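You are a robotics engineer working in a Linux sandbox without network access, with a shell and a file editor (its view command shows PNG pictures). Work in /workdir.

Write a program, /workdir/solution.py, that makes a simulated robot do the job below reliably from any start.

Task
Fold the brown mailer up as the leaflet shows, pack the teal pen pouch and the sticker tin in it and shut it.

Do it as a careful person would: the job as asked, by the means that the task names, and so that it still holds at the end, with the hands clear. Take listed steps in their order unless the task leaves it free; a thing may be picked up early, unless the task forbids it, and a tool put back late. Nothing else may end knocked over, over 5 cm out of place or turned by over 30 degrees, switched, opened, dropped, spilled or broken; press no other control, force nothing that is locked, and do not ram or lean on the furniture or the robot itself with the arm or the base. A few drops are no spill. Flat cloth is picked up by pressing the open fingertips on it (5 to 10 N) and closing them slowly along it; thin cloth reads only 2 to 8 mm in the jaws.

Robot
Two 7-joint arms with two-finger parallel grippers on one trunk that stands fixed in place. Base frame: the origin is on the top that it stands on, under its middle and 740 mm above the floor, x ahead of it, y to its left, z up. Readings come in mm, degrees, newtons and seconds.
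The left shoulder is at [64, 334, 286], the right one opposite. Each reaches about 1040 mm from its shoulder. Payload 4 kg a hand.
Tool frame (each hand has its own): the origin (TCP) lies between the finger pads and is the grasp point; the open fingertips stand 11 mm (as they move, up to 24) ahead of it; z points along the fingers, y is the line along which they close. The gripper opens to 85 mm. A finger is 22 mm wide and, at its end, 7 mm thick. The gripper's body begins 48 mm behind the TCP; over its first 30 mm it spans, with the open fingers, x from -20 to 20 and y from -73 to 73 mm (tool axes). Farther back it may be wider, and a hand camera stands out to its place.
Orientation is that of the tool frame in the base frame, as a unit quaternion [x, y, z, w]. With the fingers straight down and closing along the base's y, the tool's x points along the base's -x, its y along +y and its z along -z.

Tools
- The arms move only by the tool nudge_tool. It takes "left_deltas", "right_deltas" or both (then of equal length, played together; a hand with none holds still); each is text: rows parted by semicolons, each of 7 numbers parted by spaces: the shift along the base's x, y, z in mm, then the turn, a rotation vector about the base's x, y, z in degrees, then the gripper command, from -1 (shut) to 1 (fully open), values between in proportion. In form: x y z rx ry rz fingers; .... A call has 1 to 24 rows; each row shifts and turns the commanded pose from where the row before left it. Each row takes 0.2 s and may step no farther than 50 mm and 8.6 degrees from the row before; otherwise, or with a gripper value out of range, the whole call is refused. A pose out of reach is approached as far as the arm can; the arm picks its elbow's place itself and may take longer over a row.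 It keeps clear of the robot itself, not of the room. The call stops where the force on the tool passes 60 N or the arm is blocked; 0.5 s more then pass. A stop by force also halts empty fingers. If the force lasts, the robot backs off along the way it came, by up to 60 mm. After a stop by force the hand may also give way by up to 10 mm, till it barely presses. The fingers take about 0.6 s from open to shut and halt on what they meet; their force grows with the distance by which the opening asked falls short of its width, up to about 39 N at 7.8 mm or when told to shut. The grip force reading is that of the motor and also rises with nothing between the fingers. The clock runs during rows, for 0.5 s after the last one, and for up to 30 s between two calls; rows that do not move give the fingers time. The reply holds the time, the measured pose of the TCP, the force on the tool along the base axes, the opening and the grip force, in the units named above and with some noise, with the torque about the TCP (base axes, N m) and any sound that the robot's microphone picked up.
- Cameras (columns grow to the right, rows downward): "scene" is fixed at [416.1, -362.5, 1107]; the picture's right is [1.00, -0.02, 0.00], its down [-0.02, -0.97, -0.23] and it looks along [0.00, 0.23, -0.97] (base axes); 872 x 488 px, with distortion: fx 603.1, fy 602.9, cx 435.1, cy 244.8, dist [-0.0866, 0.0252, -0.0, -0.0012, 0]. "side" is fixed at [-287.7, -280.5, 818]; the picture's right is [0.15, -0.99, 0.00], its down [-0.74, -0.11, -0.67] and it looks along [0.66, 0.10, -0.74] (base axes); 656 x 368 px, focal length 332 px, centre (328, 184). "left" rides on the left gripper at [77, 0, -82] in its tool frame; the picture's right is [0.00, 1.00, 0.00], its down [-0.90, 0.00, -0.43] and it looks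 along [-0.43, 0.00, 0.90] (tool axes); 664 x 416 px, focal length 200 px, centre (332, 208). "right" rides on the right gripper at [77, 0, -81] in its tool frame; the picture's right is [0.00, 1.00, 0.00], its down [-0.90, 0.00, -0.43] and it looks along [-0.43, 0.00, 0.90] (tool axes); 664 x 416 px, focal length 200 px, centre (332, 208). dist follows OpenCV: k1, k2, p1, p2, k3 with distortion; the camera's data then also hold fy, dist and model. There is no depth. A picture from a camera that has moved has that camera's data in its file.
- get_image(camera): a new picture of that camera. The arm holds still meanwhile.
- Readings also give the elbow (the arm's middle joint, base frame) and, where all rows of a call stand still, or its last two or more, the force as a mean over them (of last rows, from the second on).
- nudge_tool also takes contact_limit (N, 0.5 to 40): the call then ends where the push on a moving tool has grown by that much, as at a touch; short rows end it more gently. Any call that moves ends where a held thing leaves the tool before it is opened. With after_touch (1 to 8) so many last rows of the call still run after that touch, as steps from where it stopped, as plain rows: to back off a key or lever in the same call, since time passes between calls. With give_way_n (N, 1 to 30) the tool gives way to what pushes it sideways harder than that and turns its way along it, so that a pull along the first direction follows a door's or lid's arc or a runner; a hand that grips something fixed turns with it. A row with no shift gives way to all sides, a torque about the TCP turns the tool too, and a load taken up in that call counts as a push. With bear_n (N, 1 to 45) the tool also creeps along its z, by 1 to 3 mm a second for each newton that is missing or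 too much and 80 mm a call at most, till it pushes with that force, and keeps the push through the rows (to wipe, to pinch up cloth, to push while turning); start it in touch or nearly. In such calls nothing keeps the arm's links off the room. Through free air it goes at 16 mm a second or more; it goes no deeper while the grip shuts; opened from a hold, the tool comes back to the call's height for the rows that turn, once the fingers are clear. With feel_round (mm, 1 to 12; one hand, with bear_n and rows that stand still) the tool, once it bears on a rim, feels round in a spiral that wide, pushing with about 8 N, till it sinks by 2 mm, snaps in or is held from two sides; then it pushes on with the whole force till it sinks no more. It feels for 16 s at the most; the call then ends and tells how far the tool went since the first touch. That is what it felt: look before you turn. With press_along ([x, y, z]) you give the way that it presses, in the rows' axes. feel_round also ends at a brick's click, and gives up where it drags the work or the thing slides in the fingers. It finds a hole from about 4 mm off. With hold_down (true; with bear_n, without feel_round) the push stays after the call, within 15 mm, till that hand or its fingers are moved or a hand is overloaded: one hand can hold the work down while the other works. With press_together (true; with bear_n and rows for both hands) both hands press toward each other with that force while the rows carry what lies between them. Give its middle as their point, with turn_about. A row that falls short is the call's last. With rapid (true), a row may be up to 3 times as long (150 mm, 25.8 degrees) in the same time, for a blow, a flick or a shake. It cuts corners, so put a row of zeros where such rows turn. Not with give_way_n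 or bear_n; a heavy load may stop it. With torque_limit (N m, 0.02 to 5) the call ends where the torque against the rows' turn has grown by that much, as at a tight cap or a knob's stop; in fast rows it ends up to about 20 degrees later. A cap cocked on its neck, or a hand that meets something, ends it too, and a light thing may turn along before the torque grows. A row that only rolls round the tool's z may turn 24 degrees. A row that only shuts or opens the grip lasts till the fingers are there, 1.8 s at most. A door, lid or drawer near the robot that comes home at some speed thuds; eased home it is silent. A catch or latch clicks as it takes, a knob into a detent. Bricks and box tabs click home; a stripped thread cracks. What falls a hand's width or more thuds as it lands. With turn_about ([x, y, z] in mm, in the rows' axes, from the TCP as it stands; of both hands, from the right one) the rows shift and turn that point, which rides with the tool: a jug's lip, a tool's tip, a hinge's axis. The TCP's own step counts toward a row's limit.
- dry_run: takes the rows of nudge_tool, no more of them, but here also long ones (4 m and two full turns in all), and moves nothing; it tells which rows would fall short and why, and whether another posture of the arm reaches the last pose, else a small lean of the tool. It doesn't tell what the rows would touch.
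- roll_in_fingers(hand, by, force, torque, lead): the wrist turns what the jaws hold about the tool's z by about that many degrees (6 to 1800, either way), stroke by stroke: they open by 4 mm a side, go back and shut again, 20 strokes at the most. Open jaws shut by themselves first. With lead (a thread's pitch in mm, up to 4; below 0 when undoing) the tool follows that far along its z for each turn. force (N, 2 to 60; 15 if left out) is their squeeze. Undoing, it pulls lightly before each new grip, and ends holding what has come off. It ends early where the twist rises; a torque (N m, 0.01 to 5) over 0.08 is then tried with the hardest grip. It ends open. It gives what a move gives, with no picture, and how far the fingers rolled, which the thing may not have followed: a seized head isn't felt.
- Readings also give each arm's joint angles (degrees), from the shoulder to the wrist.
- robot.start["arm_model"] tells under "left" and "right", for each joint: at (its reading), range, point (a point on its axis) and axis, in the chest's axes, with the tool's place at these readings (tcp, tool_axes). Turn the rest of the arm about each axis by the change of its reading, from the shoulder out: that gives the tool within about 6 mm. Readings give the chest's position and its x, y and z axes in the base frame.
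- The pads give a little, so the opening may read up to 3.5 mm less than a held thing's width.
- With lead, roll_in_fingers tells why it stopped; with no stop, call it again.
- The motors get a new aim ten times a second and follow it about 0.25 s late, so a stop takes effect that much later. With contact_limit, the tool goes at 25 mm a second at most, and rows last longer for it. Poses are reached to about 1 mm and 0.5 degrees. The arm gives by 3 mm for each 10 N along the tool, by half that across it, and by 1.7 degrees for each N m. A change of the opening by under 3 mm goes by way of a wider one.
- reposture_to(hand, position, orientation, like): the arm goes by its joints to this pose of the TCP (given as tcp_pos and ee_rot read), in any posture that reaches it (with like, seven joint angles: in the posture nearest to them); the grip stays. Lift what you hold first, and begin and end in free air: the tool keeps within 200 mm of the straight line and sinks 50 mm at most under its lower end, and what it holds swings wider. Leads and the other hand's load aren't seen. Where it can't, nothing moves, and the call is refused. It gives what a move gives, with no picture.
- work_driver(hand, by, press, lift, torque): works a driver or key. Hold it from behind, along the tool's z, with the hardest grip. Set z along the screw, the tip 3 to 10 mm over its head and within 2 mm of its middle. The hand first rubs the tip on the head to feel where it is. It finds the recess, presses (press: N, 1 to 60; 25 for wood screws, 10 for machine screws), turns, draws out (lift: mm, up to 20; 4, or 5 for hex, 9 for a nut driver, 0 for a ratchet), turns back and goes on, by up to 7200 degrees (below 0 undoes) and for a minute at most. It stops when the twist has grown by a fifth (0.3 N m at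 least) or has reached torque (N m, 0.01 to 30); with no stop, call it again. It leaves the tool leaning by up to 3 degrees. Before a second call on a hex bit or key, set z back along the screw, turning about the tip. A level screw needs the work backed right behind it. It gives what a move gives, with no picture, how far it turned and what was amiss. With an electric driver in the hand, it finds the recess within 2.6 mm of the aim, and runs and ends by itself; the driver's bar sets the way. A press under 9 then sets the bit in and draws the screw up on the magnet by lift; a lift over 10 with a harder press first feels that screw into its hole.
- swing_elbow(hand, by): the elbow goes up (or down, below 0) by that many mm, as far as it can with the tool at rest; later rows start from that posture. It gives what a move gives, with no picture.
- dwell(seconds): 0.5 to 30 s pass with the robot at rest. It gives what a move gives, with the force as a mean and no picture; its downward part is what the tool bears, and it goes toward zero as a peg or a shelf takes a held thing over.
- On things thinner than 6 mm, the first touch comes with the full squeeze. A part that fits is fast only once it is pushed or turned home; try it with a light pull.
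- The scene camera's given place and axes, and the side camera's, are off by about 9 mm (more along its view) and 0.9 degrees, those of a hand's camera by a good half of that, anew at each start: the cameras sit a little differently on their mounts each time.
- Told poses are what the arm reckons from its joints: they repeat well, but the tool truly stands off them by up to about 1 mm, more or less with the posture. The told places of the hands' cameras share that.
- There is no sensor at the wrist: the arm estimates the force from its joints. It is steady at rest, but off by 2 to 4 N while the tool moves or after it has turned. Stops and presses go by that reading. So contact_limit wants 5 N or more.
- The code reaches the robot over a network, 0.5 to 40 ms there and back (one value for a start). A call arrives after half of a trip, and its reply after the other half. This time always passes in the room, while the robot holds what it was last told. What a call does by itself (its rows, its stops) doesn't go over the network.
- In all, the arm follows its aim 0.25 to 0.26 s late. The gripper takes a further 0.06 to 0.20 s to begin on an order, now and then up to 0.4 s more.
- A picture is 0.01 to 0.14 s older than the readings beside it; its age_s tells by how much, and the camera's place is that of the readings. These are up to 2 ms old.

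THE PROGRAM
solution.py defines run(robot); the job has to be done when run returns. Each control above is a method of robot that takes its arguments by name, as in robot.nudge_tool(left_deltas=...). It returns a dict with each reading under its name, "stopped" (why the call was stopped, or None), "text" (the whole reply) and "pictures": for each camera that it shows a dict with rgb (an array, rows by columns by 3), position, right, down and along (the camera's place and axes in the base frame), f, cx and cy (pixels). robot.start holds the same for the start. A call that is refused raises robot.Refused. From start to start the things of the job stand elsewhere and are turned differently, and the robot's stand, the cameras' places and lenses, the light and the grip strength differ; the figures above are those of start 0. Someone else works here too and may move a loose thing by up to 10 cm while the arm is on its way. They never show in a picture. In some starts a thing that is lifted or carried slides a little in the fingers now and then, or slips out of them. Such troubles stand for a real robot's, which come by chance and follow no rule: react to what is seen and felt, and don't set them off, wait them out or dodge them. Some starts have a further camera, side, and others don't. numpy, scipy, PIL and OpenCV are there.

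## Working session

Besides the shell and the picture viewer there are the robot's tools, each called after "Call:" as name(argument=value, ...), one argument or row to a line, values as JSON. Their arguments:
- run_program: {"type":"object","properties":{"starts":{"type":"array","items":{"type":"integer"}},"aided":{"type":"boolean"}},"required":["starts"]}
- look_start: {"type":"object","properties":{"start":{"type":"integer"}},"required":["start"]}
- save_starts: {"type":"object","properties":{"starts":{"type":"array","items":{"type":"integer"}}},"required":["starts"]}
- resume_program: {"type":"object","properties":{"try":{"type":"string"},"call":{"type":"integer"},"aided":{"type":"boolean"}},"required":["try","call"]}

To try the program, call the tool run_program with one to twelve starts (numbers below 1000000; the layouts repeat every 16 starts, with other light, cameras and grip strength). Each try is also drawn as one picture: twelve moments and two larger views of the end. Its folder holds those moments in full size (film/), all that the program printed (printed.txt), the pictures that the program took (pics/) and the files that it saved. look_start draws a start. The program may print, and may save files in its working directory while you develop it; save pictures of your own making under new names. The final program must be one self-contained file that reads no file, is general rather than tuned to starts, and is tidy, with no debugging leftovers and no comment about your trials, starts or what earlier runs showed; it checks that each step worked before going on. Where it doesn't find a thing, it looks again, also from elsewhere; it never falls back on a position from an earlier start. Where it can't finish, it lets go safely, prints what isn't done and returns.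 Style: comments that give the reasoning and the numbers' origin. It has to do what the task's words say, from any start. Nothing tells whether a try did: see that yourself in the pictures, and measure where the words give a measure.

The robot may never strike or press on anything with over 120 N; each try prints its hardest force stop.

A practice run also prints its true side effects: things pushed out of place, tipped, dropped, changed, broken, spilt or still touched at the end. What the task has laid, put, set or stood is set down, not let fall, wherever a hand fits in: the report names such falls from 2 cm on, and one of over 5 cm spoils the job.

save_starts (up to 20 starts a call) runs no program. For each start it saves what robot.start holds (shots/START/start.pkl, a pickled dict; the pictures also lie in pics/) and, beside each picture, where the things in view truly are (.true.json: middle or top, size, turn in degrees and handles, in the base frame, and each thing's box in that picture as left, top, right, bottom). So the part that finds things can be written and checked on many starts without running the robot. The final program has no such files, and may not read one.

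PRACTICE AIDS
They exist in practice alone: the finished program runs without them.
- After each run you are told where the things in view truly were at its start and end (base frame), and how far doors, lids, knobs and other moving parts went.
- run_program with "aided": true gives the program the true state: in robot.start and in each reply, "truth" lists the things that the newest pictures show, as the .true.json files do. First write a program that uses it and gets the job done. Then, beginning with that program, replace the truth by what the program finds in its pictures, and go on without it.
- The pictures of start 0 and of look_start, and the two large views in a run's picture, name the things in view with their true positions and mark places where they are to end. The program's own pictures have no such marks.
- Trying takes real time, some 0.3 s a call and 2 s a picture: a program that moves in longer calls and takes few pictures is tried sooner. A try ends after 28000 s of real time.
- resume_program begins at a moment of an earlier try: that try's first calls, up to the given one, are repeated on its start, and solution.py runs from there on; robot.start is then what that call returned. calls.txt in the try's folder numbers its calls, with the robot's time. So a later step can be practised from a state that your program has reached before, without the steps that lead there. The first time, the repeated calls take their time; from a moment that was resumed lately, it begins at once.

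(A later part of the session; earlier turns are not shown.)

```bash
cd /workdir && ./mk && cmp solution.py final_077.txt && echo same && cat src/10_base.py src/20_blank.py src/30_arms.py
```

```text
same
"""Fold a roll-end mailer from its flat blank, pack a pouch and a tin, and shut it.

Card springs back, so every crease is overfolded until it stays near its final angle.
The work is cut into stages. Each is a list of hand moves written in the box's own frame;
a planner picks a place on the table where the stage suits the arms and the room, the box
is moved there, and the hand cameras measure the box's place and creases before and after.

Units are mm, degrees, newtons and seconds. Box frame: the origin is under the middle of
the floor panel, u runs along the box, v towards the lid, z up. The box is worked with its
lid towards the robot, so side +1 (+u) belongs to the left arm and side -1 to the right.
"""
import re
from collections import namedtuple
from contextlib import suppress
from functools import partial
from itertools import accumulate

import cv2
import numpy as np
from scipy import ndimage
from scipy.spatial.transform import Rotation

# ---------------------------------------------------------------------------- geometry

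X, Y, Z = np.eye(3)
SIDES = (1, -1)
ARM = {1: "left", -1: "right"}


class Trouble(Exception):
    """A step did not work; the caller may try it again or give up."""


def vec(*values):
    return np.array(values, float)


def sin(degrees):
    return np.sin(np.radians(degrees))


def cos(degrees):
    return np.cos(np.radians(degrees))


def atan2(y, x):
    return np.degrees(np.arctan2(y, x))


def wrap(degrees):
    return (degrees + 180) % 360 - 180


def norm(v):
    return np.sqrt(np.einsum("...i,...i", v, v))


def unit(v):
    return v / np.maximum(norm(v), 1e-9)[..., None]


def rot(axis, degrees):
    return Rotation.from_rotvec(unit(axis) * degrees, degrees=True).as_matrix()


def span(first, last, step):
    """Evenly spaced values after `first` up to `last`, at most `step` apart."""
    return np.linspace(first, last, max(1, int(np.ceil(abs(last - first) / step))) + 1)[1:]


def squeeze(margin, wanted):
    """The cost of a small margin: nothing at `wanted` or more, 1 when none is left."""
    return np.maximum(1 - margin / wanted, 0) ** 3


def grid(*axes):
    """Every combination of the axes' values, one per row."""
    return np.stack(np.meshgrid(*axes, indexing="ij"), -1).reshape(-1, len(axes)).astype(float)


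def placed(points, place):
    """Points (n, 3) of a thing that stands at place = (x, y, yaw), or at each of many places."""
    x, y, yaw = np.moveaxis(np.asarray(place, float), -1, 0)[..., None]
    u, v, z = np.asarray(points, float).T
    c, s = cos(yaw), sin(yaw)
    return np.stack(np.broadcast_arrays(x + c * u - s * v, y + s * u + c * v, z), -1)


def local(points, place):
    """The inverse of `placed`, for one place."""
    return (points - vec(place[0], place[1], 0)) @ rot(Z, place[2])


def tool_axes(z, x):
    """Tool orientation with the fingers along z and the camera on the side of x."""
    z = unit(z)
    x = unit(x - z * (x @ z))
    return np.c_[x, np.cross(z, x), z]


def tip_length(opening):
    """Fingertips ahead of the TCP: they swing on 57 mm links, from 24 shut to 11 open."""
    return np.sqrt(57.15 ** 2 - (opening / 2 - 5.5) ** 2) - 32.9


class Pose(namedtuple("Pose", "p R w")):
    """A hand's TCP, orientation and opening."""

    def jaws(self, opening):
        return self._replace(w=opening)

    def raised(self, height):
        return self._replace(p=self.p + height * Z)

    def drawn(self, distance):
        """Drawn back along the fingers."""
        return self._replace(p=self.p - distance * self.R[:, 2])

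    def at(self, place):
        """From the frame of a thing at `place` to the base frame."""
        return Pose(placed([self.p], place)[0], rot(Z, place[2]) @ self.R, self.w)

    def seen_from(self, place):
        return Pose(local(self.p, place), rot(Z, -place[2]) @ self.R, self.w)


def tip(u, v, z, cam=-90, lean=0, tilt=0, w=0, point=(0, 0)):
    """The pose that puts the middle of the fingertips, or `point` beside it (tool x, y), at
    u, v, z. The camera is on the side `cam`; the wrist leans towards -v and tilts towards +u."""
    R = rot(X, lean) @ rot(Y, tilt) @ tool_axes(-Z, vec(cos(cam), sin(cam), 0))
    return Pose(vec(u, v, z) - R @ vec(*point, tip_length(w)), R, w)


# ---------------------------------------------------------------------------- the mailer

# The die cut, measured on the flat blank. Creases lie in the middle of the 3 mm card.
HALF_CARD = 1.5
WALL_V, EAR_U, SIDE_U, WING_U = 56.6, 95, 98.3, 87  # creases, from the middle of the floor
WALL, LID = 62.9, 108.8  # height of a wall, depth of the lid
RIM_V = WALL_V + WALL
EAR_END, SIDE_END = 146, 230

Panel = namedtuple("Panel", "parent outward crease outline")


def die_cut():
    """The panels by name, parents first. Outlines run along the cut edges and the creases."""
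    def both_halves(half):
        return [(-u, v) for u, v in half[::-1]] + half

    notch = [(10 * sin(a), -RIM_V + 10 * cos(a)) for a in (15, 50, 90)]
    ear = [(EAR_U, 59.5), (EAR_END, 59.5), (EAR_END, 102), (120, 115.5), (EAR_U, 117.5)]
    wing = [(WING_U, 122), (104, 127), (120, 138), (133, 154), (141, 172), (141, 207),
            (WING_U, 225)]
    inner = [(168.1, 54), (SIDE_END, 51), (SIDE_END, 38), (232, 37), (232, 22), (SIDE_END, 21)]
    tuck_v = RIM_V + LID
    panels = {
        # The floor's angle is to the table: the lid's weight can tip it up about its back edge.
        "floor": Panel(None, -Y, -WALL_V, both_halves([(SIDE_U, -WALL_V), (SIDE_U, WALL_V)])),
        "front": Panel("floor", -Y, WALL_V,
                       both_halves(notch + [(EAR_U, -RIM_V), (EAR_U, -WALL_V)])),
        "back": Panel("floor", Y, WALL_V, both_halves([(EAR_U, WALL_V), (EAR_U, RIM_V)])),
        "lid": Panel("back", Y, RIM_V, both_halves([(WING_U, RIM_V), (WING_U, tuck_v)])),
        "tuck": Panel("lid", Y, tuck_v,
                      both_halves([(83, tuck_v), (83, 266), (80, 276), (73, 283), (63, 286)])),
    }
    for s in SIDES:
        for name, parent, crease, outline in (
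                ("front ear", "front", EAR_U, [(u, -v) for u, v in ear]),
                ("back ear", "back", EAR_U, ear),
                ("wing", "lid", WING_U, wing),
                ("outer", "floor", SIDE_U, [(SIDE_U, -58), (161.3, -58), (161.3, 58), (SIDE_U, 58)]),
                ("top", ("outer", s), 161.3, [(161.3, -58), (168.1, -58), (168.1, 58), (161.3, 58)]),
                ("inner", ("top", s), 168.1, inner + [(u, -v) for u, v in inner[::-1]])):
            panels[name, s] = Panel(parent, s * X, crease, [(s * u, v) for u, v in outline])
    return panels


PANELS = die_cut()
NAMES = list(PANELS)
FLAT = dict.fromkeys(NAMES, 0.0)


def side_creases(side):
    """The creases that a side fixes once it is rolled over the ears and locked in the floor."""
    return [(name, side) for name in ("outer", "top", "inner", "front ear", "back ear")]


def label_map():
    """Each square mm of the flat blank, at [v + 300, u + 300], holds its panel's number."""
    labels = np.full((600, 600), -1, np.int32)
    for number, panel in enumerate(PANELS.values()):
        cv2.fillPoly(labels, [np.int32(np.round(panel.outline)) + 300], number)
    return labels


LABELS = label_map()


def panel_at(points):
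    column, row = np.moveaxis(np.clip(points[..., :2] + 300.5, 0, 599).astype(int), -1, 0)
    return LABELS[row, column]


def edge_samples(pitch=7):
    """Points along all panel outlines: panel number, place and outward direction."""
    samples = []
    for number, panel in enumerate(PANELS.values()):
        corners = np.c_[panel.outline, np.full(len(panel.outline), HALF_CARD)]
        sense = np.sign(cv2.contourArea(np.float32(panel.outline), True))
        for a, b in zip(corners, np.roll(corners, -1, 0)):
            count = int(round(norm(b - a) / pitch))
            samples += [(number, a + (b - a) * (k + 0.5) / count, sense * unit(np.cross(b - a, Z)))
                        for k in range(count)]
    return map(np.array, zip(*samples))


EDGE_PANEL, EDGE_POINT, EDGE_OUT = edge_samples()
EDGE_NEXT = panel_at(EDGE_POINT + 3 * EDGE_OUT)  # the panel across a crease or slit, else -1


def panel_frames(folds):
    """Rotations and shifts that take the panels from the flat blank to the folded box."""
    frames = {None: (np.eye(3), np.zeros(3))}
    for name, panel in PANELS.items():
        R, t = frames[panel.parent]
        turn = rot(np.cross(panel.outward, Z), folds[name])
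        pivot = panel.crease * panel.outward + HALF_CARD * Z
        frames[name] = R @ turn, t + R @ (pivot - turn @ pivot)
    return [np.array([frames[name][k] for name in NAMES]) for k in (0, 1)]


def box_edges(folds):
    """The edge samples of the folded box, in the box frame."""
    R, t = panel_frames(folds)
    return np.einsum("nij,nj->ni", R[EDGE_PANEL], EDGE_POINT) + t[EDGE_PANEL]


# ---------------------------------------------------------------------------- the arms

# Lengths between shoulder, elbow, wrist and TCP, from the robot's arm model.
UPPER_ARM, FOREARM, HAND = 421, 314, 310
SHOULDER = {side: vec(60, side * 330, 286) for side in SIDES}
PAD = 11  # half the width of a finger


def hand_balls(opening):
    """Balls (x, y, z, radius; tool frame) that cover a hand. The last one is the wrist."""
    end = tip_length(opening)
    finger = [(opening / 2 + 4, end - 10, 12), (opening / 2 + 6, end - 30, 14),
              (0.4 * opening + 18, end - 55, 20), (opening / 8 + 40, -60, 23)]
    camera_and_mounts = [(80, 0, -100, 29), (-40, 0, -104, 24), (50, 0, -170, 42)]
    body = [(0, 0, -82, 39), (0, 0, -130, 42), (0, 0, -190, 46), (0, 0, -250, 46),
            (0, 0, -HAND, 52)]
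    fingers = [(0, side * y, z, radius) for side in SIDES for y, z, radius in finger]
    return np.array(fingers + camera_and_mounts + body, float)


def hand_shape(pose):
    """Centres and radii of the balls of a hand at `pose`."""
    balls = hand_balls(pose.w)
    return pose.p + balls[:, :3] @ pose.R.T, balls[:, 3]


def upright_elbow(side, wrist):
    """The elbow when it is in the vertical plane through shoulder and wrist."""
    reach = np.clip(norm(wrist - SHOULDER[side]), 150, UPPER_ARM + FOREARM - 1)[..., None]
    along = unit(wrist - SHOULDER[side])
    up = unit(Z - along * along[..., 2:])
    ahead = (UPPER_ARM ** 2 - FOREARM ** 2 + reach ** 2) / (2 * reach)
    return SHOULDER[side] + ahead * along + np.sqrt(UPPER_ARM ** 2 - ahead ** 2) * up


class Links:
    """One arm's model. For each step of the tool the robot turns the joints as little as it
    can. That lets the elbow drift sideways by 150 mm and more, in a way that can be foretold."""

    def __init__(self, start, side):
        model = start["arm_model"][ARM[side]]
        self.zero, self.range, self.axes = (np.array(model[key]) for key in ("at", "range", "axis"))
        self.points = np.vstack([model["point"], model["tcp"]]) + start["chest position"]
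        self.tool = np.transpose(model["tool_axes"])

    def posed(self, angles):
        """The joints' points and the TCP, the joints' axes, and the tool's orientation."""
        points, axes, R = self.points.copy(), self.axes.copy(), self.tool
        for k, angle in enumerate(angles - self.zero):
            turn = rot(axes[k], angle)
            points[k:] = points[k] + (points[k:] - points[k]) @ turn.T
            axes[k:], R = axes[k:] @ turn.T, turn @ R
        return points, axes, R

    def elbow(self, angles):
        return self.posed(angles)[0][3]

    def follow(self, angles, pose):
        """The joint angles near `angles` that put the tool at `pose`."""
        for _ in range(2):
            points, axes, R = self.posed(angles)
            slopes = np.c_[np.cross(axes, points[-1] - points[:-1]), HAND * axes].T
            miss = np.r_[pose.p - points[-1], HAND * Rotation.from_matrix(pose.R @ R.T).as_rotvec()]
            angles = angles + np.degrees(np.linalg.lstsq(slopes, miss, rcond=0.02)[0])
        return angles

    def swings(self, angles, pose, sense):
        """Postures for the same pose, with the upper arm rolled ever farther in one sense. They
        are so close together that the tool strays by only about 1 mm between them."""
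        low = np.minimum(self.range[:, 0] + 5, angles - 2)
        high = np.maximum(self.range[:, 1] - 5, angles + 2)
        postures = []
        while len(postures) < 40 and ((low < angles) & (angles < high)).all():
            postures.append(angles)
            angles = self.follow(angles + 7 * sense * np.eye(7)[2], pose)
        return postures[::3]


class Arms:
    """Turns paths of poses into rows for nudge_tool and keeps track of the commanded poses."""

    def __init__(self, robot):
        self.robot = robot
        self.reply = robot.start
        self.aim = {side: self.pose(side) for side in SIDES}
        self.links = {side: Links(robot.start, side) for side in SIDES}
        self.wall_gap = lambda points: np.full(len(points), np.inf)  # until the room has been seen
        self.clicks = 0

    def read(self, side, name):
        return np.array(self.reply[f"{ARM[side]}_{name}"], float)

    def pose(self, side):
        R = Rotation.from_quat(self.read(side, "ee_rot")).as_matrix()
        return Pose(self.read(side, "tcp_pos"), R, float(np.clip(self.read(side, "width"), 0, 85)))

    def holds(self, side):
        """Whether the fingers are shut on something thicker than card."""
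        return self.aim[side].w == 0 and self.read(side, "width") > 25

    def balls(self, side):
        """Balls (x, y, z, radius) that cover an arm as it stands, with what it holds."""
        pose, elbow = self.pose(side), self.read(side, "elbow")
        centres, radii = hand_shape(pose)
        balls = [np.c_[centres, radii], ball_chain(centres[-1], elbow, 50),
                 ball_chain(elbow, SHOULDER[side], 58), np.r_[SHOULDER[side], 72]]
        if self.holds(side):
            balls.append(ball_chain(*(pose.p + pose.R @ vec(x, 0, 20) for x in (-45, 45)), 30))
        return np.vstack(balls)

    def note(self, reply):
        self.reply = reply
        self.clicks += str(reply.get("heard", "")).count("click")

    def sync(self, *sides):
        for side in sides:
            self.aim[side] = self.pose(side).jaws(self.aim[side].w)

    def wait(self, seconds):
        self.note(self.robot.dwell(seconds=seconds))

    def rows(self, paths, step, turn):
        """Cut equally long paths into rows, so that the hands pass their waypoints together."""
        rows, here = [], {side: self.aim[side] for side in paths}
        for poses in zip(*paths.values()):
            goal = dict(zip(paths, poses))
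            shift = {s: goal[s].p - here[s].p for s in goal}
            twist = {s: Rotation.from_matrix(goal[s].R @ here[s].R.T).as_rotvec(degrees=True)
                     for s in goal}
            count = max(1, *(max(norm(shift[s]) / step, norm(twist[s]) / turn) for s in goal))
            rows += [{s: Pose(here[s].p + part * shift[s],
                              rot(twist[s], part * norm(twist[s])) @ here[s].R, goal[s].w)
                      for s in goal} for part in span(0, 1, 1.001 / count)]
            here = goal
        return rows

    def send(self, rows, **options):
        """One call of nudge_tool. Returns why it ended early, if it did."""
        for side in rows[0]:
            lines = []
            for pose in (row[side] for row in rows):
                twist = Rotation.from_matrix(pose.R @ self.aim[side].R.T).as_rotvec(degrees=True)
                numbers = *(pose.p - self.aim[side].p), *twist, np.clip(pose.w / 42.5 - 1, -1, 1)
                lines.append(" ".join(f"{number:.4f}" for number in numbers))
                self.aim[side] = pose
            options[f"{ARM[side]}_deltas"] = "; ".join(lines)
        self.note(self.robot.nudge_tool(**options))
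        why = self.reply["stopped"] or "".join(
            f"{key}: {value}" for key, value in self.reply.items() if "out of reach" in key)
        if why:
            self.sync(*SIDES)  # after a stop the robot aims both hands at where they are
        return why

    def move(self, paths, step=40, turn=8):
        """Follow {side: [Pose, ...]} at `step` mm and `turn` degrees a row at most."""
        rows, stops = self.rows(paths, step, turn), 0
        while rows:
            others = {side: self.aim[side] for side in SIDES if side not in rows[0]}
            count = self.mind_elbows(rows[:24])
            why = self.send(rows[:count])
            if not why:
                rows = rows[count:]
                continue
            last = int((re.findall(r"row (\d+)", why) or [count])[0]) - 1
            miss = max(norm(self.aim[side].p - pose.p) for side, pose in rows[last].items())
            stops += 1
            # Two stops are harmless: a row that falls just short, and "the held thing left",
            # which card also sets off when it springs from a finger that only pushed it.
            if "out of reach" in why and miss < 15 and stops < 8:
                rows[last] = {side: self.aim[side] if f"{ARM[side]} hand" in why else pose
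                              for side, pose in rows[last].items()}
            elif "held thing left" not in why or stops >= 8:
                raise Trouble(why)
            # The other hand gets its aim back, so that it keeps pressing.
            rest = [{**others, **row} for row in rows[last:]]
            rows = self.rows({side: [row[side] for row in rest] for side in SIDES}, 49, 8.5)

    def touch_down(self, side, lowest=26):
        """Lower a hand until it meets something. With a thing on the table the TCP is 28 up."""
        pose = self.aim[side]
        self.send(self.rows({side: [pose.raised(lowest - pose.p[2])]}, 30, 8), contact_limit=8)

    def foresee(self, side, path, angles=None):
        """At each pose of a path, the elbow's gap to the walls and the roll of the upper arm."""
        links, angles = self.links[side], self.read(side, "joint angles") if angles is None else angles
        postures = np.array(list(accumulate(path, links.follow, initial=angles))[1:])
        return self.wall_gap(np.array(list(map(links.elbow, postures)))), abs(postures[:, 2])

    def mind_elbows(self, rows):
        """Swing an elbow if these rows would take it within 105 of a wall (it touches at 80) or
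        roll its upper arm towards 90 degrees, where small steps can fling the elbow about.
        Returns how many of the rows may go before that has to be done again."""
        for side in rows[0]:
            path = [row[side] for row in rows]
            gaps, rolls = self.foresee(side, path)
            if gaps.min() < 105 or rolls.max() > 70:
                self.place_elbow(side, path)
                gaps, _ = self.foresee(side, path)
                rows = rows[:max(2, np.argmax(np.r_[gaps, 0] < 105))]
        return len(rows)

    def place_elbow(self, side, path=()):
        """With the tool at rest, swing the elbow as near to upright (no roll) as the walls allow,
        here and along the path to come."""
        def cost(angles):
            gaps, rolls = self.foresee(side, [pose, *path], angles)
            return (rolls.max() / 55) ** 2 + 15 * squeeze(gaps.min() - 80, 60)

        links, pose, now = self.links[side], self.aim[side], self.read(side, "joint angles")
        ways = [links.swings(now, pose, sense) for sense in SIDES]
        way = min((way[:end] for way in ways for end in range(1, len(way) + 1)),
                  key=lambda postures: cost(postures[-1]))
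        if cost(way[-1]) < cost(now) - 0.4:
            with suppress(self.robot.Refused):
                for angles in way[1:]:
                    self.reposture(side, pose, angles)

    def reposture(self, side, pose, angles):
        self.note(self.robot.reposture_to(
            hand=ARM[side], position=pose.p.tolist(), like=list(map(float, angles)),
            orientation=Rotation.from_matrix(pose.R).as_quat().tolist()))

    def twisted(self, side):
        """An upper arm that passes upright may roll half a turn and leave joints near their ends."""
        return abs(self.read(side, "joint angles")[[2, 4]]).max() > 100

    def untwist(self, side, pose):
        """Go by the joints to a pose in free air, with the elbow up and the rolls in mid range."""
        heading = atan2(*(pose.p - SHOULDER[side])[1::-1])
        self.reposture(side, pose, (heading * self.links[side].axes[0, 2], 10, 0, 80, 0, 90, 0))
        self.sync(side)

    def unfold(self, poses):
        """From any start, rise above the leaflet and go to {side: pose} in a good posture."""
        def high(side):
            out = (self.aim[side].p - SHOULDER[side])[:2]
            x, y = SHOULDER[side][:2] + out * min(1, 520 / norm(out))
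            return Pose(vec(x, y, 380), self.aim[side].R, poses[side].w)

        self.move({side: [high(side)] for side in SIDES})
        for side in sorted(SIDES, key=lambda s: s * self.aim[s].p[1]):  # the inner hand first
            self.untwist(side, poses[side])
```

```bash
cd /workdir && cat src/50_plan.py
```

```text
# ---------------------------------------------------------------------------- planning

def least_gap(centres, radii, balls):
    """The least distance from the balls (..., n) to the balls (x, y, z, radius)."""
    gaps = norm(centres[..., None, :] - balls[:, :3]) - balls[:, 3]
    return (gaps.min(-1, initial=np.inf) - radii).min(-1)


def thinned(points):
    """The outermost point in each cell of a coarse grid."""
    points = points[np.argsort(-norm(points[:, :2]))]
    cells = np.c_[points[:, :2] // 25, np.digitize(points[:, 2], (4, 40))]
    return points[np.unique(cells, axis=0, return_index=True)[1]]


def arm_line(side, centres):
    """Points along the links of an arm whose hand has these ball centres."""
    wrist = centres[..., -1, :]
    elbow = upright_elbow(side, wrist)
    return np.concatenate([centres[..., -5:-1, :], np.linspace(wrist, elbow, 5, axis=-2),
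                           np.linspace(elbow, SHOULDER[side], 6, axis=-2)], -2)


def crossing(poses, places):
    """The cost of the two arms coming near each other, with their hands at {side: pose}."""
    left, right = (arm_line(side, placed(hand_shape(poses[side])[0], places)) for side in SIDES)
    distance = norm(left[:, :, None] - right[:, None])
    distance[:, :5, :5] = np.inf  # the hands' own gap doesn't depend on the place
    return squeeze(distance.min((1, 2)) - 105, 30)


def arm_balls(side, pose):
    """Balls that cover an arm with its hand at `pose` and its elbow up."""
    centres, radii = hand_shape(pose)
    links = arm_line(side, centres)[4:]
    return np.vstack([np.c_[centres, radii], np.c_[links, np.full(len(links), 55)]])


class Room:
    """What stays put: the table, the walls, the leaflet and the robot's trunk."""

    def __init__(self, views):
        self.edges = find_table(views)
        self.leaflet, _ = find_leaflet(views, self.on_table)

    def on_table(self, points):
        """How far inside the table's edges points are."""
        return np.min([limit - points[..., :2] @ outward for outward, limit, _ in self.edges], 0)

    def wall_gap(self, points):
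        return np.min([limit + (0 if wall else 1000) - points[..., :2] @ outward
                       for outward, limit, wall in self.edges], 0)

    def gap(self, points):
        """How far points are from anything that stays put, the table top apart."""
        near = local(points, self.leaflet)
        stand = norm(np.maximum(abs(near - LEAFLET_HALF * Z) - LEAFLET_HALF, 0))
        face = (LEAFLET_FRONT + LEAFLET_SLOPE * near[..., 2] - near[..., 1]) * 0.89
        z = points[..., 2]
        trunk = norm(points[..., :2]) - np.where(z < 200, 47, 25)
        columns = [norm(points[..., :2] - SHOULDER[side][:2]) - 47 for side in SIDES]
        robot = np.min([trunk, *columns], 0) + 1000 * (z < 4)  # flat card slides under its feet
        return np.min([self.wall_gap(points), np.maximum(stand, face) - 5, robot], 0)

    def strain(self, side, centres, radii):
        """How near an arm is to its limits or to the room (see `squeeze`), for hands given by
        their balls (..., n). The joints' limits are those of the arm model: the elbow keeps
        the wrist 243 from the shoulder, the wrist bends by 117 and rolls by 175. A straight
        wrist is avoided too, since the elbow swings out wide there."""
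        wrist = centres[..., -1, :]
        fingers = unit(centres[..., -2, :] - wrist)
        camera = unit(centres[..., 8, :] - centres[..., 9, :])
        elbow = upright_elbow(side, wrist)
        forearm = unit(wrist - elbow)
        along = (forearm * fingers).sum(-1)
        bend = atan2(norm(np.cross(forearm, fingers)), along)
        outward = forearm - along[..., None] * fingers
        roll = atan2(norm(np.cross(outward, camera)), (outward * camera).sum(-1))
        reach = norm(wrist - SHOULDER[side])
        links = np.linspace(SHOULDER[side][:2], wrist[..., :2], 10)  # as seen from above
        return (squeeze(reach - 245, 60) + squeeze(730 - reach, 50) + squeeze(117 - bend, 10)
                + squeeze(bend, 20) + squeeze(170 - roll, 30) + squeeze(norm(links).min(0) - 80, 30)
                + squeeze(norm(links - SHOULDER[-side][:2]).min(0) - 130, 120)
                + squeeze((self.gap(centres) - radii).min(-1), 30)
                + squeeze(self.wall_gap(elbow) - 70, 90))

    def strain_at(self, side, pose, places):
        """`strain` for a pose in the frame of a thing, for each of the thing's places."""
        centres, radii = hand_shape(pose)
        return self.strain(side, placed(centres, places), radii)

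    def misfit(self, card, places):
        """The cost of places for the box: `card` must be clear of the room, and the middle
        line of the floor, on which the hands press, well on the table."""
        middle = placed([(-90, 0, 0), (90, 0, 0)], places)
        return (squeeze(self.gap(placed(card, places)).min(-1), 20)
                + squeeze(self.on_table(middle).min(-1) - 20, 40))

    def slide_path(self, card, start, goal):
        """Places, about 8 mm apart, along which the box can slide from start to goal: straight,
        or by way of the best of many places in between."""
        scale = vec(1, 1, 3)  # a degree moves the blank's rim by about 3 mm
        goal = np.r_[goal[:2], start[2] + wrap(goal[2] - start[2])]
        offsets = np.arange(-160, 161, 40)
        vias = (start + goal) / 2 + grid(offsets, offsets, np.arange(-60, 61, 15))
        parts = np.linspace(0, 1, 11)[1:, None, None]
        ways = np.concatenate([start + parts * (vias - start), vias + parts * (goal - vias)])
        cost = (squeeze(self.gap(placed(card, ways)).min(-1), 15)
                + squeeze(self.on_table(placed([card.mean(0)], ways))[..., 0] - 20, 30)).sum(0)
        via = vias[np.argmin(cost + (norm((vias - start) * scale) + norm((goal - vias) * scale)) / 200)]
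        return np.array([start] + [a + part * (b - a) for a, b in ((start, via), (via, goal))
                                   for part in span(0, 1, 8 / (norm((b - a) * scale) + 1))])

    def route(self, side, start, goal, others, load=None):
        """Cost and poses of a way through free air from start to goal, clear of the balls `others`.
        Ways over several heights and with several detours are compared. A `load` (balls in
        the tool frame) is also kept low and over the table, in case it slips."""
        def swing(z):
            return rot(np.cross(-Z, z), atan2(norm(z[:2]), -z[2]))

        def yaw(pose):
            """Counted so that the camera never turns past its own shoulder, the last joint's stop."""
            heading = atan2(*(pose.drawn(HAND).p - SHOULDER[side])[1::-1])
            return heading + wrap(atan2(*(pose.R[:, 0] @ swing(pose.R[:, 2]))[1::-1]) - heading)

        first, last = yaw(start), yaw(goal)
        turning = abs(last - first) + 60 * norm(goal.R[:, 2] - start.R[:, 2])
        parts = span(0, 1, 1 / max(6, turning / 7.5, norm(goal.p - start.p) / 36))
        turns = [swing((1 - k) * start.R[:, 2] + k * goal.R[:, 2]) @ rot(Z, first + k * (last - first))
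                 @ tool_axes(-Z, X) for k in parts]
        opening = start.w if load is not None else min(start.w, goal.w)

        def line(pose, a, b):
            return [pose._replace(p=a + k * (b - a)) for k in span(0, 1, 36 / (norm(b - a) + 1))]

        def way(height, detour):
            a, b = (pose.raised(max(0, height - pose.p[2])).p for pose in (start, goal))
            across = [Pose(a + k * (b - a) + aside, R, opening)
                      for k, aside, R in zip(parts, detour, turns)]
            aside = detour[-1]
            return (line(start, start.p, a) + line(start, a, a + aside) + across
                    + line(goal, b + aside, b) + line(goal, b, goal.p))

        def length(poses):
            return norm(np.diff([pose.p for pose in [start] + poses], axis=0)).sum() / 400

        def clearance(centres, radii):
            """The gap at each pose and on the step to it, which might else leap over thin card."""
            steps = np.linspace(centres, np.vstack([centres[:1], centres[:-1]]), 3, endpoint=False)
            return least_gap(steps, radii, others).min(0)

        # Detours are bulges and side steps to six sides, and the swing around the arm's column.
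        detours = [np.outer(shape, far * vec(cos(a), sin(a), 0))
                   for shape in (sin(180 * parts), parts ** 0)
                   for far, a in [(0, 0), *grid((70, 170), range(0, 360, 60))]]
        a, b = (complex(*(pose.p - SHOULDER[side])[:2]) for pose in (start, goal))
        for wider in (1, 1.3):
            arc = a ** (1 - parts) * b ** parts * wider ** sin(180 * parts) - (a + parts * (b - a))
            detours.append(np.c_[arc.real, arc.imag, 0 * parts])
        best = np.inf, None
        for poses in sorted((way(height, detour) for height in (0, 90, 130, 180, 240, 300, 360)
                             for detour in detours), key=length):
            if length(poses) >= best[0]:
                break
            centres, radii = map(np.array, zip(*map(hand_shape, poses)))
            cost = self.strain(side, centres, radii) + 3 * squeeze(clearance(centres, radii), 15)
            cost += squeeze(least_gap(arm_line(side, centres)[:, 5:], 45, others), 15)
            if load is not None:
                carried = np.array([pose.p + load[:, :3] @ pose.R.T for pose in poses])
                cost += squeeze(clearance(carried, load[:, 3]) + 10, 15)
                cost += squeeze((self.gap(carried) - load[:, 3]).min(1), 20)
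                cost += np.minimum(squeeze(self.on_table(carried).min(1) - 20, 40), 1)
            best = min(best, (length(poses) + cost.sum(), poses), key=lambda found: found[0])
        return best


class Rehearsal:
    """Stands in for the Job while a stage is run dry, and notes the room that it takes."""

    def __init__(self, stage, side, folds):
        self.folds, self.locked = dict(folds), set()
        self.hands, self.poses, self.pairs = {}, [], []
        self.card = thinned(box_edges(folds))
        stage.work(self, side)

    def move(self, paths, **_):
        for side, poses in paths.items():
            self.hands[side] = poses[-1]
            for pose in poses[::-1]:
                if not any(s == side and norm(hand_shape(pose)[0] - hand_shape(known)[0]).max() < 25
                           for s, known in self.poses):
                    self.poses.append((side, pose))

    def reach(self, poses, *_):
        self.move({side: [pose] for side, pose in poses.items()})
        self.wait()

    pinch = reach

    def press(self, side, pose, _):
        self.move({side: [pose]})

    def let_go(self, sides, distance=70):
        self.move({side: [self.hands[side].drawn(distance)] for side in sides})

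    def wait(self, *_):
        self.pairs.append(dict(self.hands))

    pack = wait

    def listen(self):
        return 2

    def pinches(self, _):
        return True

    def overhangs(self, _):
        return False

    def measure(self, guesses=({},)):
        self.expect(guesses[0])

    def expect(self, folds):
        before = dict(self.folds)
        for part in (0.1, 0.5, 1):
            for name, angle in folds.items():
                self.folds[name] = before[name] + part * (angle - before[name])
            self.card = thinned(np.vstack([self.card, box_edges(self.folds)]))

    def cost(self, room, places):
        """The stage's cost for each place of the box; facing the robot squarely is preferred."""
        if len(places) > 500:  # in parts, to save memory
            return np.concatenate([self.cost(room, part) for part in np.array_split(places, 2)])
        cost = room.misfit(self.card, places) + (wrap(places[:, 2] - 90) / 150) ** 2
        fit = cost < 3
        cost[fit] += np.max([room.strain_at(side, pose, places[fit]) for side, pose in self.poses]
                            + [crossing(pair, places[fit]) for pair in self.pairs], 0)
        return np.where(fit, cost, 1000)

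    def footprint(self):
        """Balls for all that comes low enough to touch a thing lying on the table."""
        hands = [np.column_stack(hand_shape(pose)) for _, pose in self.poses]
        balls = np.vstack([np.c_[self.card, np.zeros(len(self.card))], *hands])
        return balls[balls[:, 2] - balls[:, 3] < 40]
```

```bash
cd /workdir && cat src/60_stages.py
```

```text
# ---------------------------------------------------------------------------- the stages
#
# A crease keeps about half of the angle that it was folded to, and some 12 degrees more if it
# is held there for half a minute.
# `s` is the side of the hand that leads; most stages can be done mirrored.

SET_TIME = 30


def outward(s):
    """The camera on the arm's own side, where it is out of the other hand's way."""
    return 90 * s - 90


def lookout(s):
    """From here a hand camera sees the open box."""
    return tip(s * 140, -10, 130, lean=5)


def lift_flap(job, s, panel, finger, length, ramp, angle, curl=0):
    """Lift the flat flap that ends in `panel` to `angle`. finger(out, z, ramp) is a pose counted
    from the flap's crease; a flap with more creases in it shortens by `curl` on the way.

    The side of the shut fingers pushes 6 mm into the flap's edge (10 N) and takes it up by
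    friction, leaning back to make a ramp. While card and fingertip both start on the table, that
    hold is precarious. So a first pass only breaks the crease; it leaves the edge some 12 mm up,
    and the second pass gets well under it."""
    low = -5 if job.overhangs(finger(length, 0)) else -1  # beyond the table's edge, card droops

    def sweep(last, under):
        job.move({s: [finger(length + 7, 12), finger(length + 7, low + 0.5)]})
        job.move({s: [finger(length - 6, low)]}, step=3)
        angles = span(0, last, 4)
        radii = length - 6 - (curl + under) * np.minimum(angles / 30, 1)
        job.move({s: [finger(r * cos(a), low + r * sin(a), min(ramp, 1.7 * a))
                      for a, r in zip(angles, radii)]})

    sweep(min(angle, 42), 0)
    job.move({s: [finger(length + 7, length / 2 + 10)]}, step=10)
    job.measure(guesses=[{}, {panel: 14}])
    sweep(angle, 5)


def fold_front_wall(job, s):
    def finger(out, z, ramp=0):
        return tip(s * 26, -WALL_V - out, z, lean=ramp, point=(-PAD, 0))  # beside the notch

    holder = tip(s * 26, 36, 3, cam=outward(-s), lean=-5)  # in line, so the blank doesn't spin
    job.reach({s: finger(WALL + 7, 90), -s: holder.raised(90)})
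    job.press(-s, holder, 12)
    lift_flap(job, s, "front", finger, WALL, ramp=25, angle=60)
    job.move({s: [finger(11, 45, 25)]
              + [finger(50 * cos(a), HALF_CARD + 50 * sin(a), 25) for a in span(78, 153, 8)]}, step=8)
    job.wait(SET_TIME)
    job.move({s: [finger(-7, 55, 25), finger(33, 70, 25)]}, step=15)
    job.move({s: [finger(WALL + 7, 100)], -s: [holder.raised(100)]})
    job.expect({"front": 88, ("front ear", 1): -7, ("front ear", -1): -7})


def fold_back_ear(job, s):
    """Fold a back ear right over while its wall still lies flat; it springs back upright."""
    def finger(out, z, ramp=0):
        return tip(s * (EAR_U + out), 82, z, cam=outward(s), lean=8, tilt=s * ramp, point=(-PAD, 0))

    holder = tip(-s * 70, 80, 4, cam=outward(-s), lean=10)
    job.reach({s: finger(58, 90), -s: holder.raised(90)})
    job.press(-s, holder, 10)
    lift_flap(job, s, ("back ear", s), finger, EAR_END - EAR_U, ramp=8, angle=60)
    job.move({s: [finger(*spot) for spot in ((0, 40), (-16, 38), (-34, 31), (-51, 22), (-56, 12.5))]},
             step=10)
    job.move({s: [finger(-56, 90)]})
    job.move({s: [finger(30, 100).jaws(85)], -s: [holder.raised(90)]})
    job.expect({("back ear", s): 86})


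def fold_front_ears(job, _):
    """Pinch both front ears and turn them in together; their torques cancel."""
    def grip(s, angle):
        return tip(s * (EAR_U + 38 * cos(angle)), 38 * sin(angle) - WALL_V, 35,
                   cam=atan2(-sin(angle), -s * cos(angle)))

    start = {s: job.folds["front ear", s] for s in SIDES}
    job.reach({s: grip(s, start[s]).jaws(60).raised(75) for s in SIDES})
    job.pinch({s: grip(s, start[s]) for s in SIDES}, 60)
    job.move({s: [grip(s, a) for a in np.linspace(start[s], 150, 22)] for s in SIDES})
    job.wait(SET_TIME)
    job.move({s: [grip(s, a) for a in span(150, 90, 7.5)] for s in SIDES})
    job.let_go(SIDES)
    job.expect({("front ear", s): 89 for s in SIDES})


def raise_back_wall(job, s):
    """Raise the back wall by both ears, in three strokes since a wrist can only lean so far.
    An ear may pivot in a weak grip, so the hands also bear down, with 8 N each: then the box
    cannot slide away. The wall would spring back, so hand s holds it until a side has locked it.
    It stops at 87 degrees: under 84 the ears prop the side up, over 90 the side hits a wing."""
    def grip(side, angle, lean, height, depth):
        return tip(side * EAR_U, WALL_V + height * cos(angle) - depth * sin(angle),
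                   HALF_CARD + height * sin(angle) + depth * cos(angle), lean=lean)

    job.reach({side: grip(side, 0, 0, 17, 22).jaws(45).raised(100) for side in SIDES})
    job.pinch({side: grip(side, 0, 0, 17, 22) for side in SIDES}, 45)
    for angle, spot in ((0, (17, 22)), (29, (17, 24)), (58, (24, 27))):
        for side in (-s, s) if angle else ():
            job.let_go([side], 5)
            job.pinch({side: grip(side, angle, 0, *spot)}, 27)
            job.move({side: [grip(side, angle, 0, *spot).raised(-3)]})
        job.move({side: [grip(side, angle + lean, lean, *spot).raised(-min(3, (angle + lean) / 10))
                         for lean in span(0, 29, 5)] for side in SIDES})
        job.expect({"back": angle + 29, "floor": 0})
    job.move({s: [grip(s, 87, 29, *spot).raised(-5)]})  # 15 N keep the floor down
    job.let_go([-s])
    job.move({-s: [tip(-s * 115, -15, 115, w=27)]})
    roll_side(job, -s)
    job.let_go([s])


def fold_other_side(job, s):
    holder = tip(-s * EAR_U, -5, 30, lean=8)
    job.reach({s: lookout(s), -s: holder.jaws(40).raised(70)})
    job.pinch({-s: holder}, 40)
    job.move({-s: [holder.raised(-4)]})
    roll_side(job, s)
    job.let_go([-s])


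def side_states(s):
    """How a side flap can be: half rolled, lying, sprung out again after rolling, or rolled."""
    return [dict(zip(side_creases(s), angles))
            for angles in ((46, 50, 19), (0, 0, 10), (50, 50, 60), (90, 80, 100))]


def bend_side(job, s):
    """Bend a side flap over the ears with shut fingers; an open fingertip would fold under it."""
    def finger(out, z, ramp=0):
        lean = np.clip(z / 8, 0, 10)  # upright on the table, clear of the lid higher up
        return tip(s * (SIDE_U + out), 7 - lean, z, cam=outward(s), lean=lean, tilt=s * ramp,
                   point=(-PAD, 0))

    job.reach({s: finger(139, 100)})
    lift_flap(job, s, ("inner", s), finger, SIDE_END - SIDE_U, ramp=15, angle=30, curl=12)
    job.move({s: [finger(*spot) for spot in ((72, 78, 22), (40, 97, 28), (0, 102, 25),
                                             (-28, 90, 18), (-44, 66, 8), (-48, 42, 0))]}, step=10)
    job.move({s: [finger(-48, 135), finger(70, 140).jaws(85)]}, step=25)
    job.measure(guesses=side_states(s))


def lock_side(job, s):
    """Take a bent side flap down inside the box and drive its tabs into the floor's slots."""
    def fork(z, w, tilt=0, out=0):
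        """Open fingers, the outer one's tip at height z and `out` from the upright wall."""
        return tip(s * (100 + out), -5, z, lean=8, tilt=s * tilt, w=w, point=(0, -s * w / 2))

    def draw(*steps):
        """One call a step, since the fingers may lag behind the arm by half a second."""
        for z, w in steps:
            job.move({s: [fork(z, w)]})

    # The outer finger stands the wall up while the inner one sweeps the flap over and down.
    job.move({s: [fork(125, 46, 15, 110), fork(48, 46, 20, 110)]})
    job.move({s: [fork(50, 46, 35, 58), fork(46, 46, 35)]}, step=10)
    job.move({s: [fork(40, 46, 17), fork(37, 46)]}, step=5.5, turn=3)
    job.listen()
    draw((31, 41), (24, 36), (17, 31))
    # The tabs stand 2 mm proud, so the flap has to rise as they pass over the floor. The fingers
    # rise with it; else their friction jams it.
    for _ in range(4):
        draw((11, 27), (12.5, 23), (14, 19), (15, 14))
        job.move({s: [fork(14, 10).jaws(0)]})
        if job.pinches(s):
            break
    drawn_up = job.pinches(s)
    job.move({s: [fork(12, 10).jaws(0), fork(12, 10).jaws(8)]})
    job.move({s: [fork(12, 36, out=13)]})
    job.move({s: [fork(78, 36, out=13)]})
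    if drawn_up:
        job.press(s, tip(s * 93, -5, 66, lean=8), 14)  # the tabs snap in at a good 20 N
    job.move({s: [tip(s * 93, -5, 140, lean=8)]})
    if job.listen() >= 2:
        job.expect(dict.fromkeys(side_creases(s), 90))
        job.locked.add(s)
    else:
        job.measure(guesses=side_states(s))


def roll_side(job, s):
    for _ in range(6):
        (bend_side if job.folds["outer", s] < 25 else lock_side)(job, s)
        if s in job.locked:
            return
    raise Trouble("the side's tabs do not click home")


def pack_pouch(job, _):
    job.reach({side: lookout(side) for side in SIDES})
    job.pack(POUCH, (90, -90))


def pack_tin(job, _):
    """The tin goes on the pouch, which leaves the way free for the wings and the tuck flap."""
    job.reach({side: lookout(side) for side in SIDES})
    job.pack(TIN, (0,))


def on_lid(slope, along, inside):
    """v and z of a point `along` the lid from its hinge and `inside` of its plane, when the lid
    has come down by `slope` from upright."""
    return 60 - along * sin(slope) - inside * cos(slope), 64.4 + along * cos(slope) - inside * sin(slope)


# How the lid can be after shutting it: shut, or sprung up again with its flap outside.
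LID_STATES = [{"lid": 93, "tuck": 86}, {"lid": 64, "tuck": 50}]


def lid_slope(folds):
    return folds["back"] + folds["lid"] - 90


def crease_tuck(job, s):
    def grip(slope, angle):
        return tip(s * 35, *on_lid(slope, LID + 24 * cos(angle), 24 * sin(angle)), cam=outward(s),
                   lean=slope + angle)

    holder = tip(-s * EAR_U, -20, 30, lean=15)
    job.reach({s: grip(-4, 0).jaws(70).drawn(66), -s: holder.jaws(40).raised(65)})
    job.pinch({-s: holder}, 40)
    job.move({-s: [holder.raised(-4)]})
    job.pinch({s: grip(-4, 0)}, 70)
    # The lid is tipped back meanwhile, which saves the wrist 17 degrees of lean.
    job.move({s: [grip(-4 - 0.2 * a, a) for a in span(0, 85, 5)]
              + [grip(13 - 0.4 * a, a) for a in span(85, 45, 5)]})
    job.let_go([s])
    job.let_go([-s])
    job.expect({"tuck": 39})


def fold_wings(job, s):
    """Turn both wings in and lower the lid by them until they are inside the box. Then one
    hand takes over and holds the lid low until it stays half shut and traps the wings."""
    def grip(side, angle, slope):
        out = vec(side * cos(angle), -sin(angle), 0)
        R = rot(X, slope) @ tool_axes(-cos(10) * Z - sin(10) * out, out)
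        spot = vec(side * (WING_U + 36 * cos(angle)), *on_lid(slope, 72, 36 * sin(angle)))
        return Pose(spot, R, 0).drawn(tip_length(0))

    def finger(slope, above=HALF_CARD):
        return tip(s * 30, *on_lid(slope, 75, -above), cam=outward(s), lean=8, point=(0, -s * 7))

    job.reach({side: grip(side, 10, -2).jaws(70).drawn(60) for side in SIDES})
    job.pinch({side: grip(side, 10, -2) for side in SIDES}, 70)
    job.move({side: [grip(side, a, -2) for a in span(10, 98, 5)]
              + [grip(side, min(98, 103 - slope / 4), slope) for slope in span(-2, 48, 5)]
              for side in SIDES})
    job.let_go([s], 38)
    job.move({s: [tip(s * 150, -70, 190, lean=20), tip(s * 120, 10, 190, cam=outward(s), lean=8),
                  tip(s * 30, 5, 190, cam=outward(s), lean=8), finger(48, 12)]})
    job.move({s: [finger(49)]}, step=3)
    job.let_go([-s], 38)
    job.move({-s: [tip(-s * 130, -140, 130, lean=40)]})
    job.move({s: [finger(slope) for slope in span(49, 72, 4)]}, step=3)
    job.wait(SET_TIME)
    job.move({s: [finger(slope) for slope in span(72, 36, 6)] + [finger(36).raised(50)]})
    job.expect({"lid": 59, "back": 86, "tuck": 30, ("wing", 1): 88, ("wing", -1): 88})


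def shut_lid(job, s):
    """One finger curls the tuck flap in behind the front wall, then the other one of the same
    hand presses the lid down. The second hand stands behind the box as a stop."""
    def curl(slope, angle, radius=33, lean=25):
        spot = on_lid(slope, LID + radius * cos(angle), radius * sin(angle))
        return tip(s * 10, *spot, cam=outward(s), lean=lean, w=42, point=(0, s * 21))

    def push(slope, lean, w):
        return tip(s * 10, *on_lid(slope, 78, -HALF_CARD), cam=outward(s), lean=lean, w=w,
                   point=(0, -s * w / 2))

    def stop(v, z):
        return tip(-s * 15, v, z, cam=90, w=80)

    slope = lid_slope(job.folds)
    job.reach({s: curl(slope - 15, 18, 42), -s: stop(85, 170)})
    job.move({-s: [stop(85, 40)]})
    job.move({-s: [stop(73.5, 40)]}, step=4)
    # The flap's edge passes over the front wall only while the lid slopes by less than 60 degrees,
    # and comes down behind it only if it is curled by more than 104. Some 10 are lost to give.
    if slope > 60:  # a finger's pad lifts the lid by the flap's edge, and the wings keep it up
        tuck = job.folds["tuck"]
        way = [(slope, -10, 85), (slope, tuck, 75), (slope, tuck, 52), (48, tuck, 52), (48, tuck, 78),
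               (40, -10, 80)]
        job.move({s: [curl(*spot, lean=45).drawn(-18) for spot in way] + [curl(38, 18, 42)]}, step=8)
        slope = 52
    job.move({s: [curl(np.interp(a, (40, 90), (slope, 51)), a, np.interp(a, (40, 90), (42, 33)))
                  for a in span(20, 124, 5)]})
    job.move({s: [curl(51 + k, 124, lean=25 + k) for k in span(0, 15, 3)]})
    job.move({s: [push(69 + k, 40 - 5 * k, 42 + 3.3 * k) for k in range(8)]})
    job.move({s: [push(83, 5, 65), push(91, 5, 65)]}, step=3)
    job.move({s: [push(91, 5, 65).raised(90)], -s: [stop(90, 40)]})
    job.move({-s: [stop(90, 150)]})
    job.reach({side: lookout(side) for side in SIDES}, LID_STATES)


def stands(least):
    """The check that a stage's creases have kept at least this angle."""
    return lambda job, stage: all(job.folds[name] >= least for name in stage.creases)


# `sides` are the hands that may lead; `creases` are measured afresh after the stage.
Stage = namedtuple("Stage", "name work sides creases done")
STAGES = [
    Stage("fold the front wall", fold_front_wall, SIDES, ("front",), stands(80)),
    *(Stage(f"fold the {ARM[s]} back ear", fold_back_ear, (s,), (("back ear", s),), stands(70))
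      for s in SIDES),
    Stage("fold the front ears", fold_front_ears, (1,), (("front ear", 1), ("front ear", -1)),
          stands(70)),
    Stage("raise the back wall", raise_back_wall, SIDES, ("back",), lambda job, _: job.locked),
    *(Stage(f"fold the {ARM[s]} side", fold_other_side, (s,), (),
            lambda job, stage: stage.sides[0] in job.locked) for s in SIDES),
    Stage("pack the pen pouch", pack_pouch, (1,), (), lambda job, _: POUCH in job.packed),
    Stage("pack the sticker tin", pack_tin, (1,), (), lambda job, _: TIN in job.packed),
    Stage("crease the tuck flap", crease_tuck, SIDES, ("back", "tuck"), stands(25)),
    Stage("fold the wings in", fold_wings, SIDES, ("lid",), stands(48)),
    Stage("shut the lid", shut_lid, SIDES, ("lid",), lambda job, _: lid_slope(job.folds) > 80),
]
```

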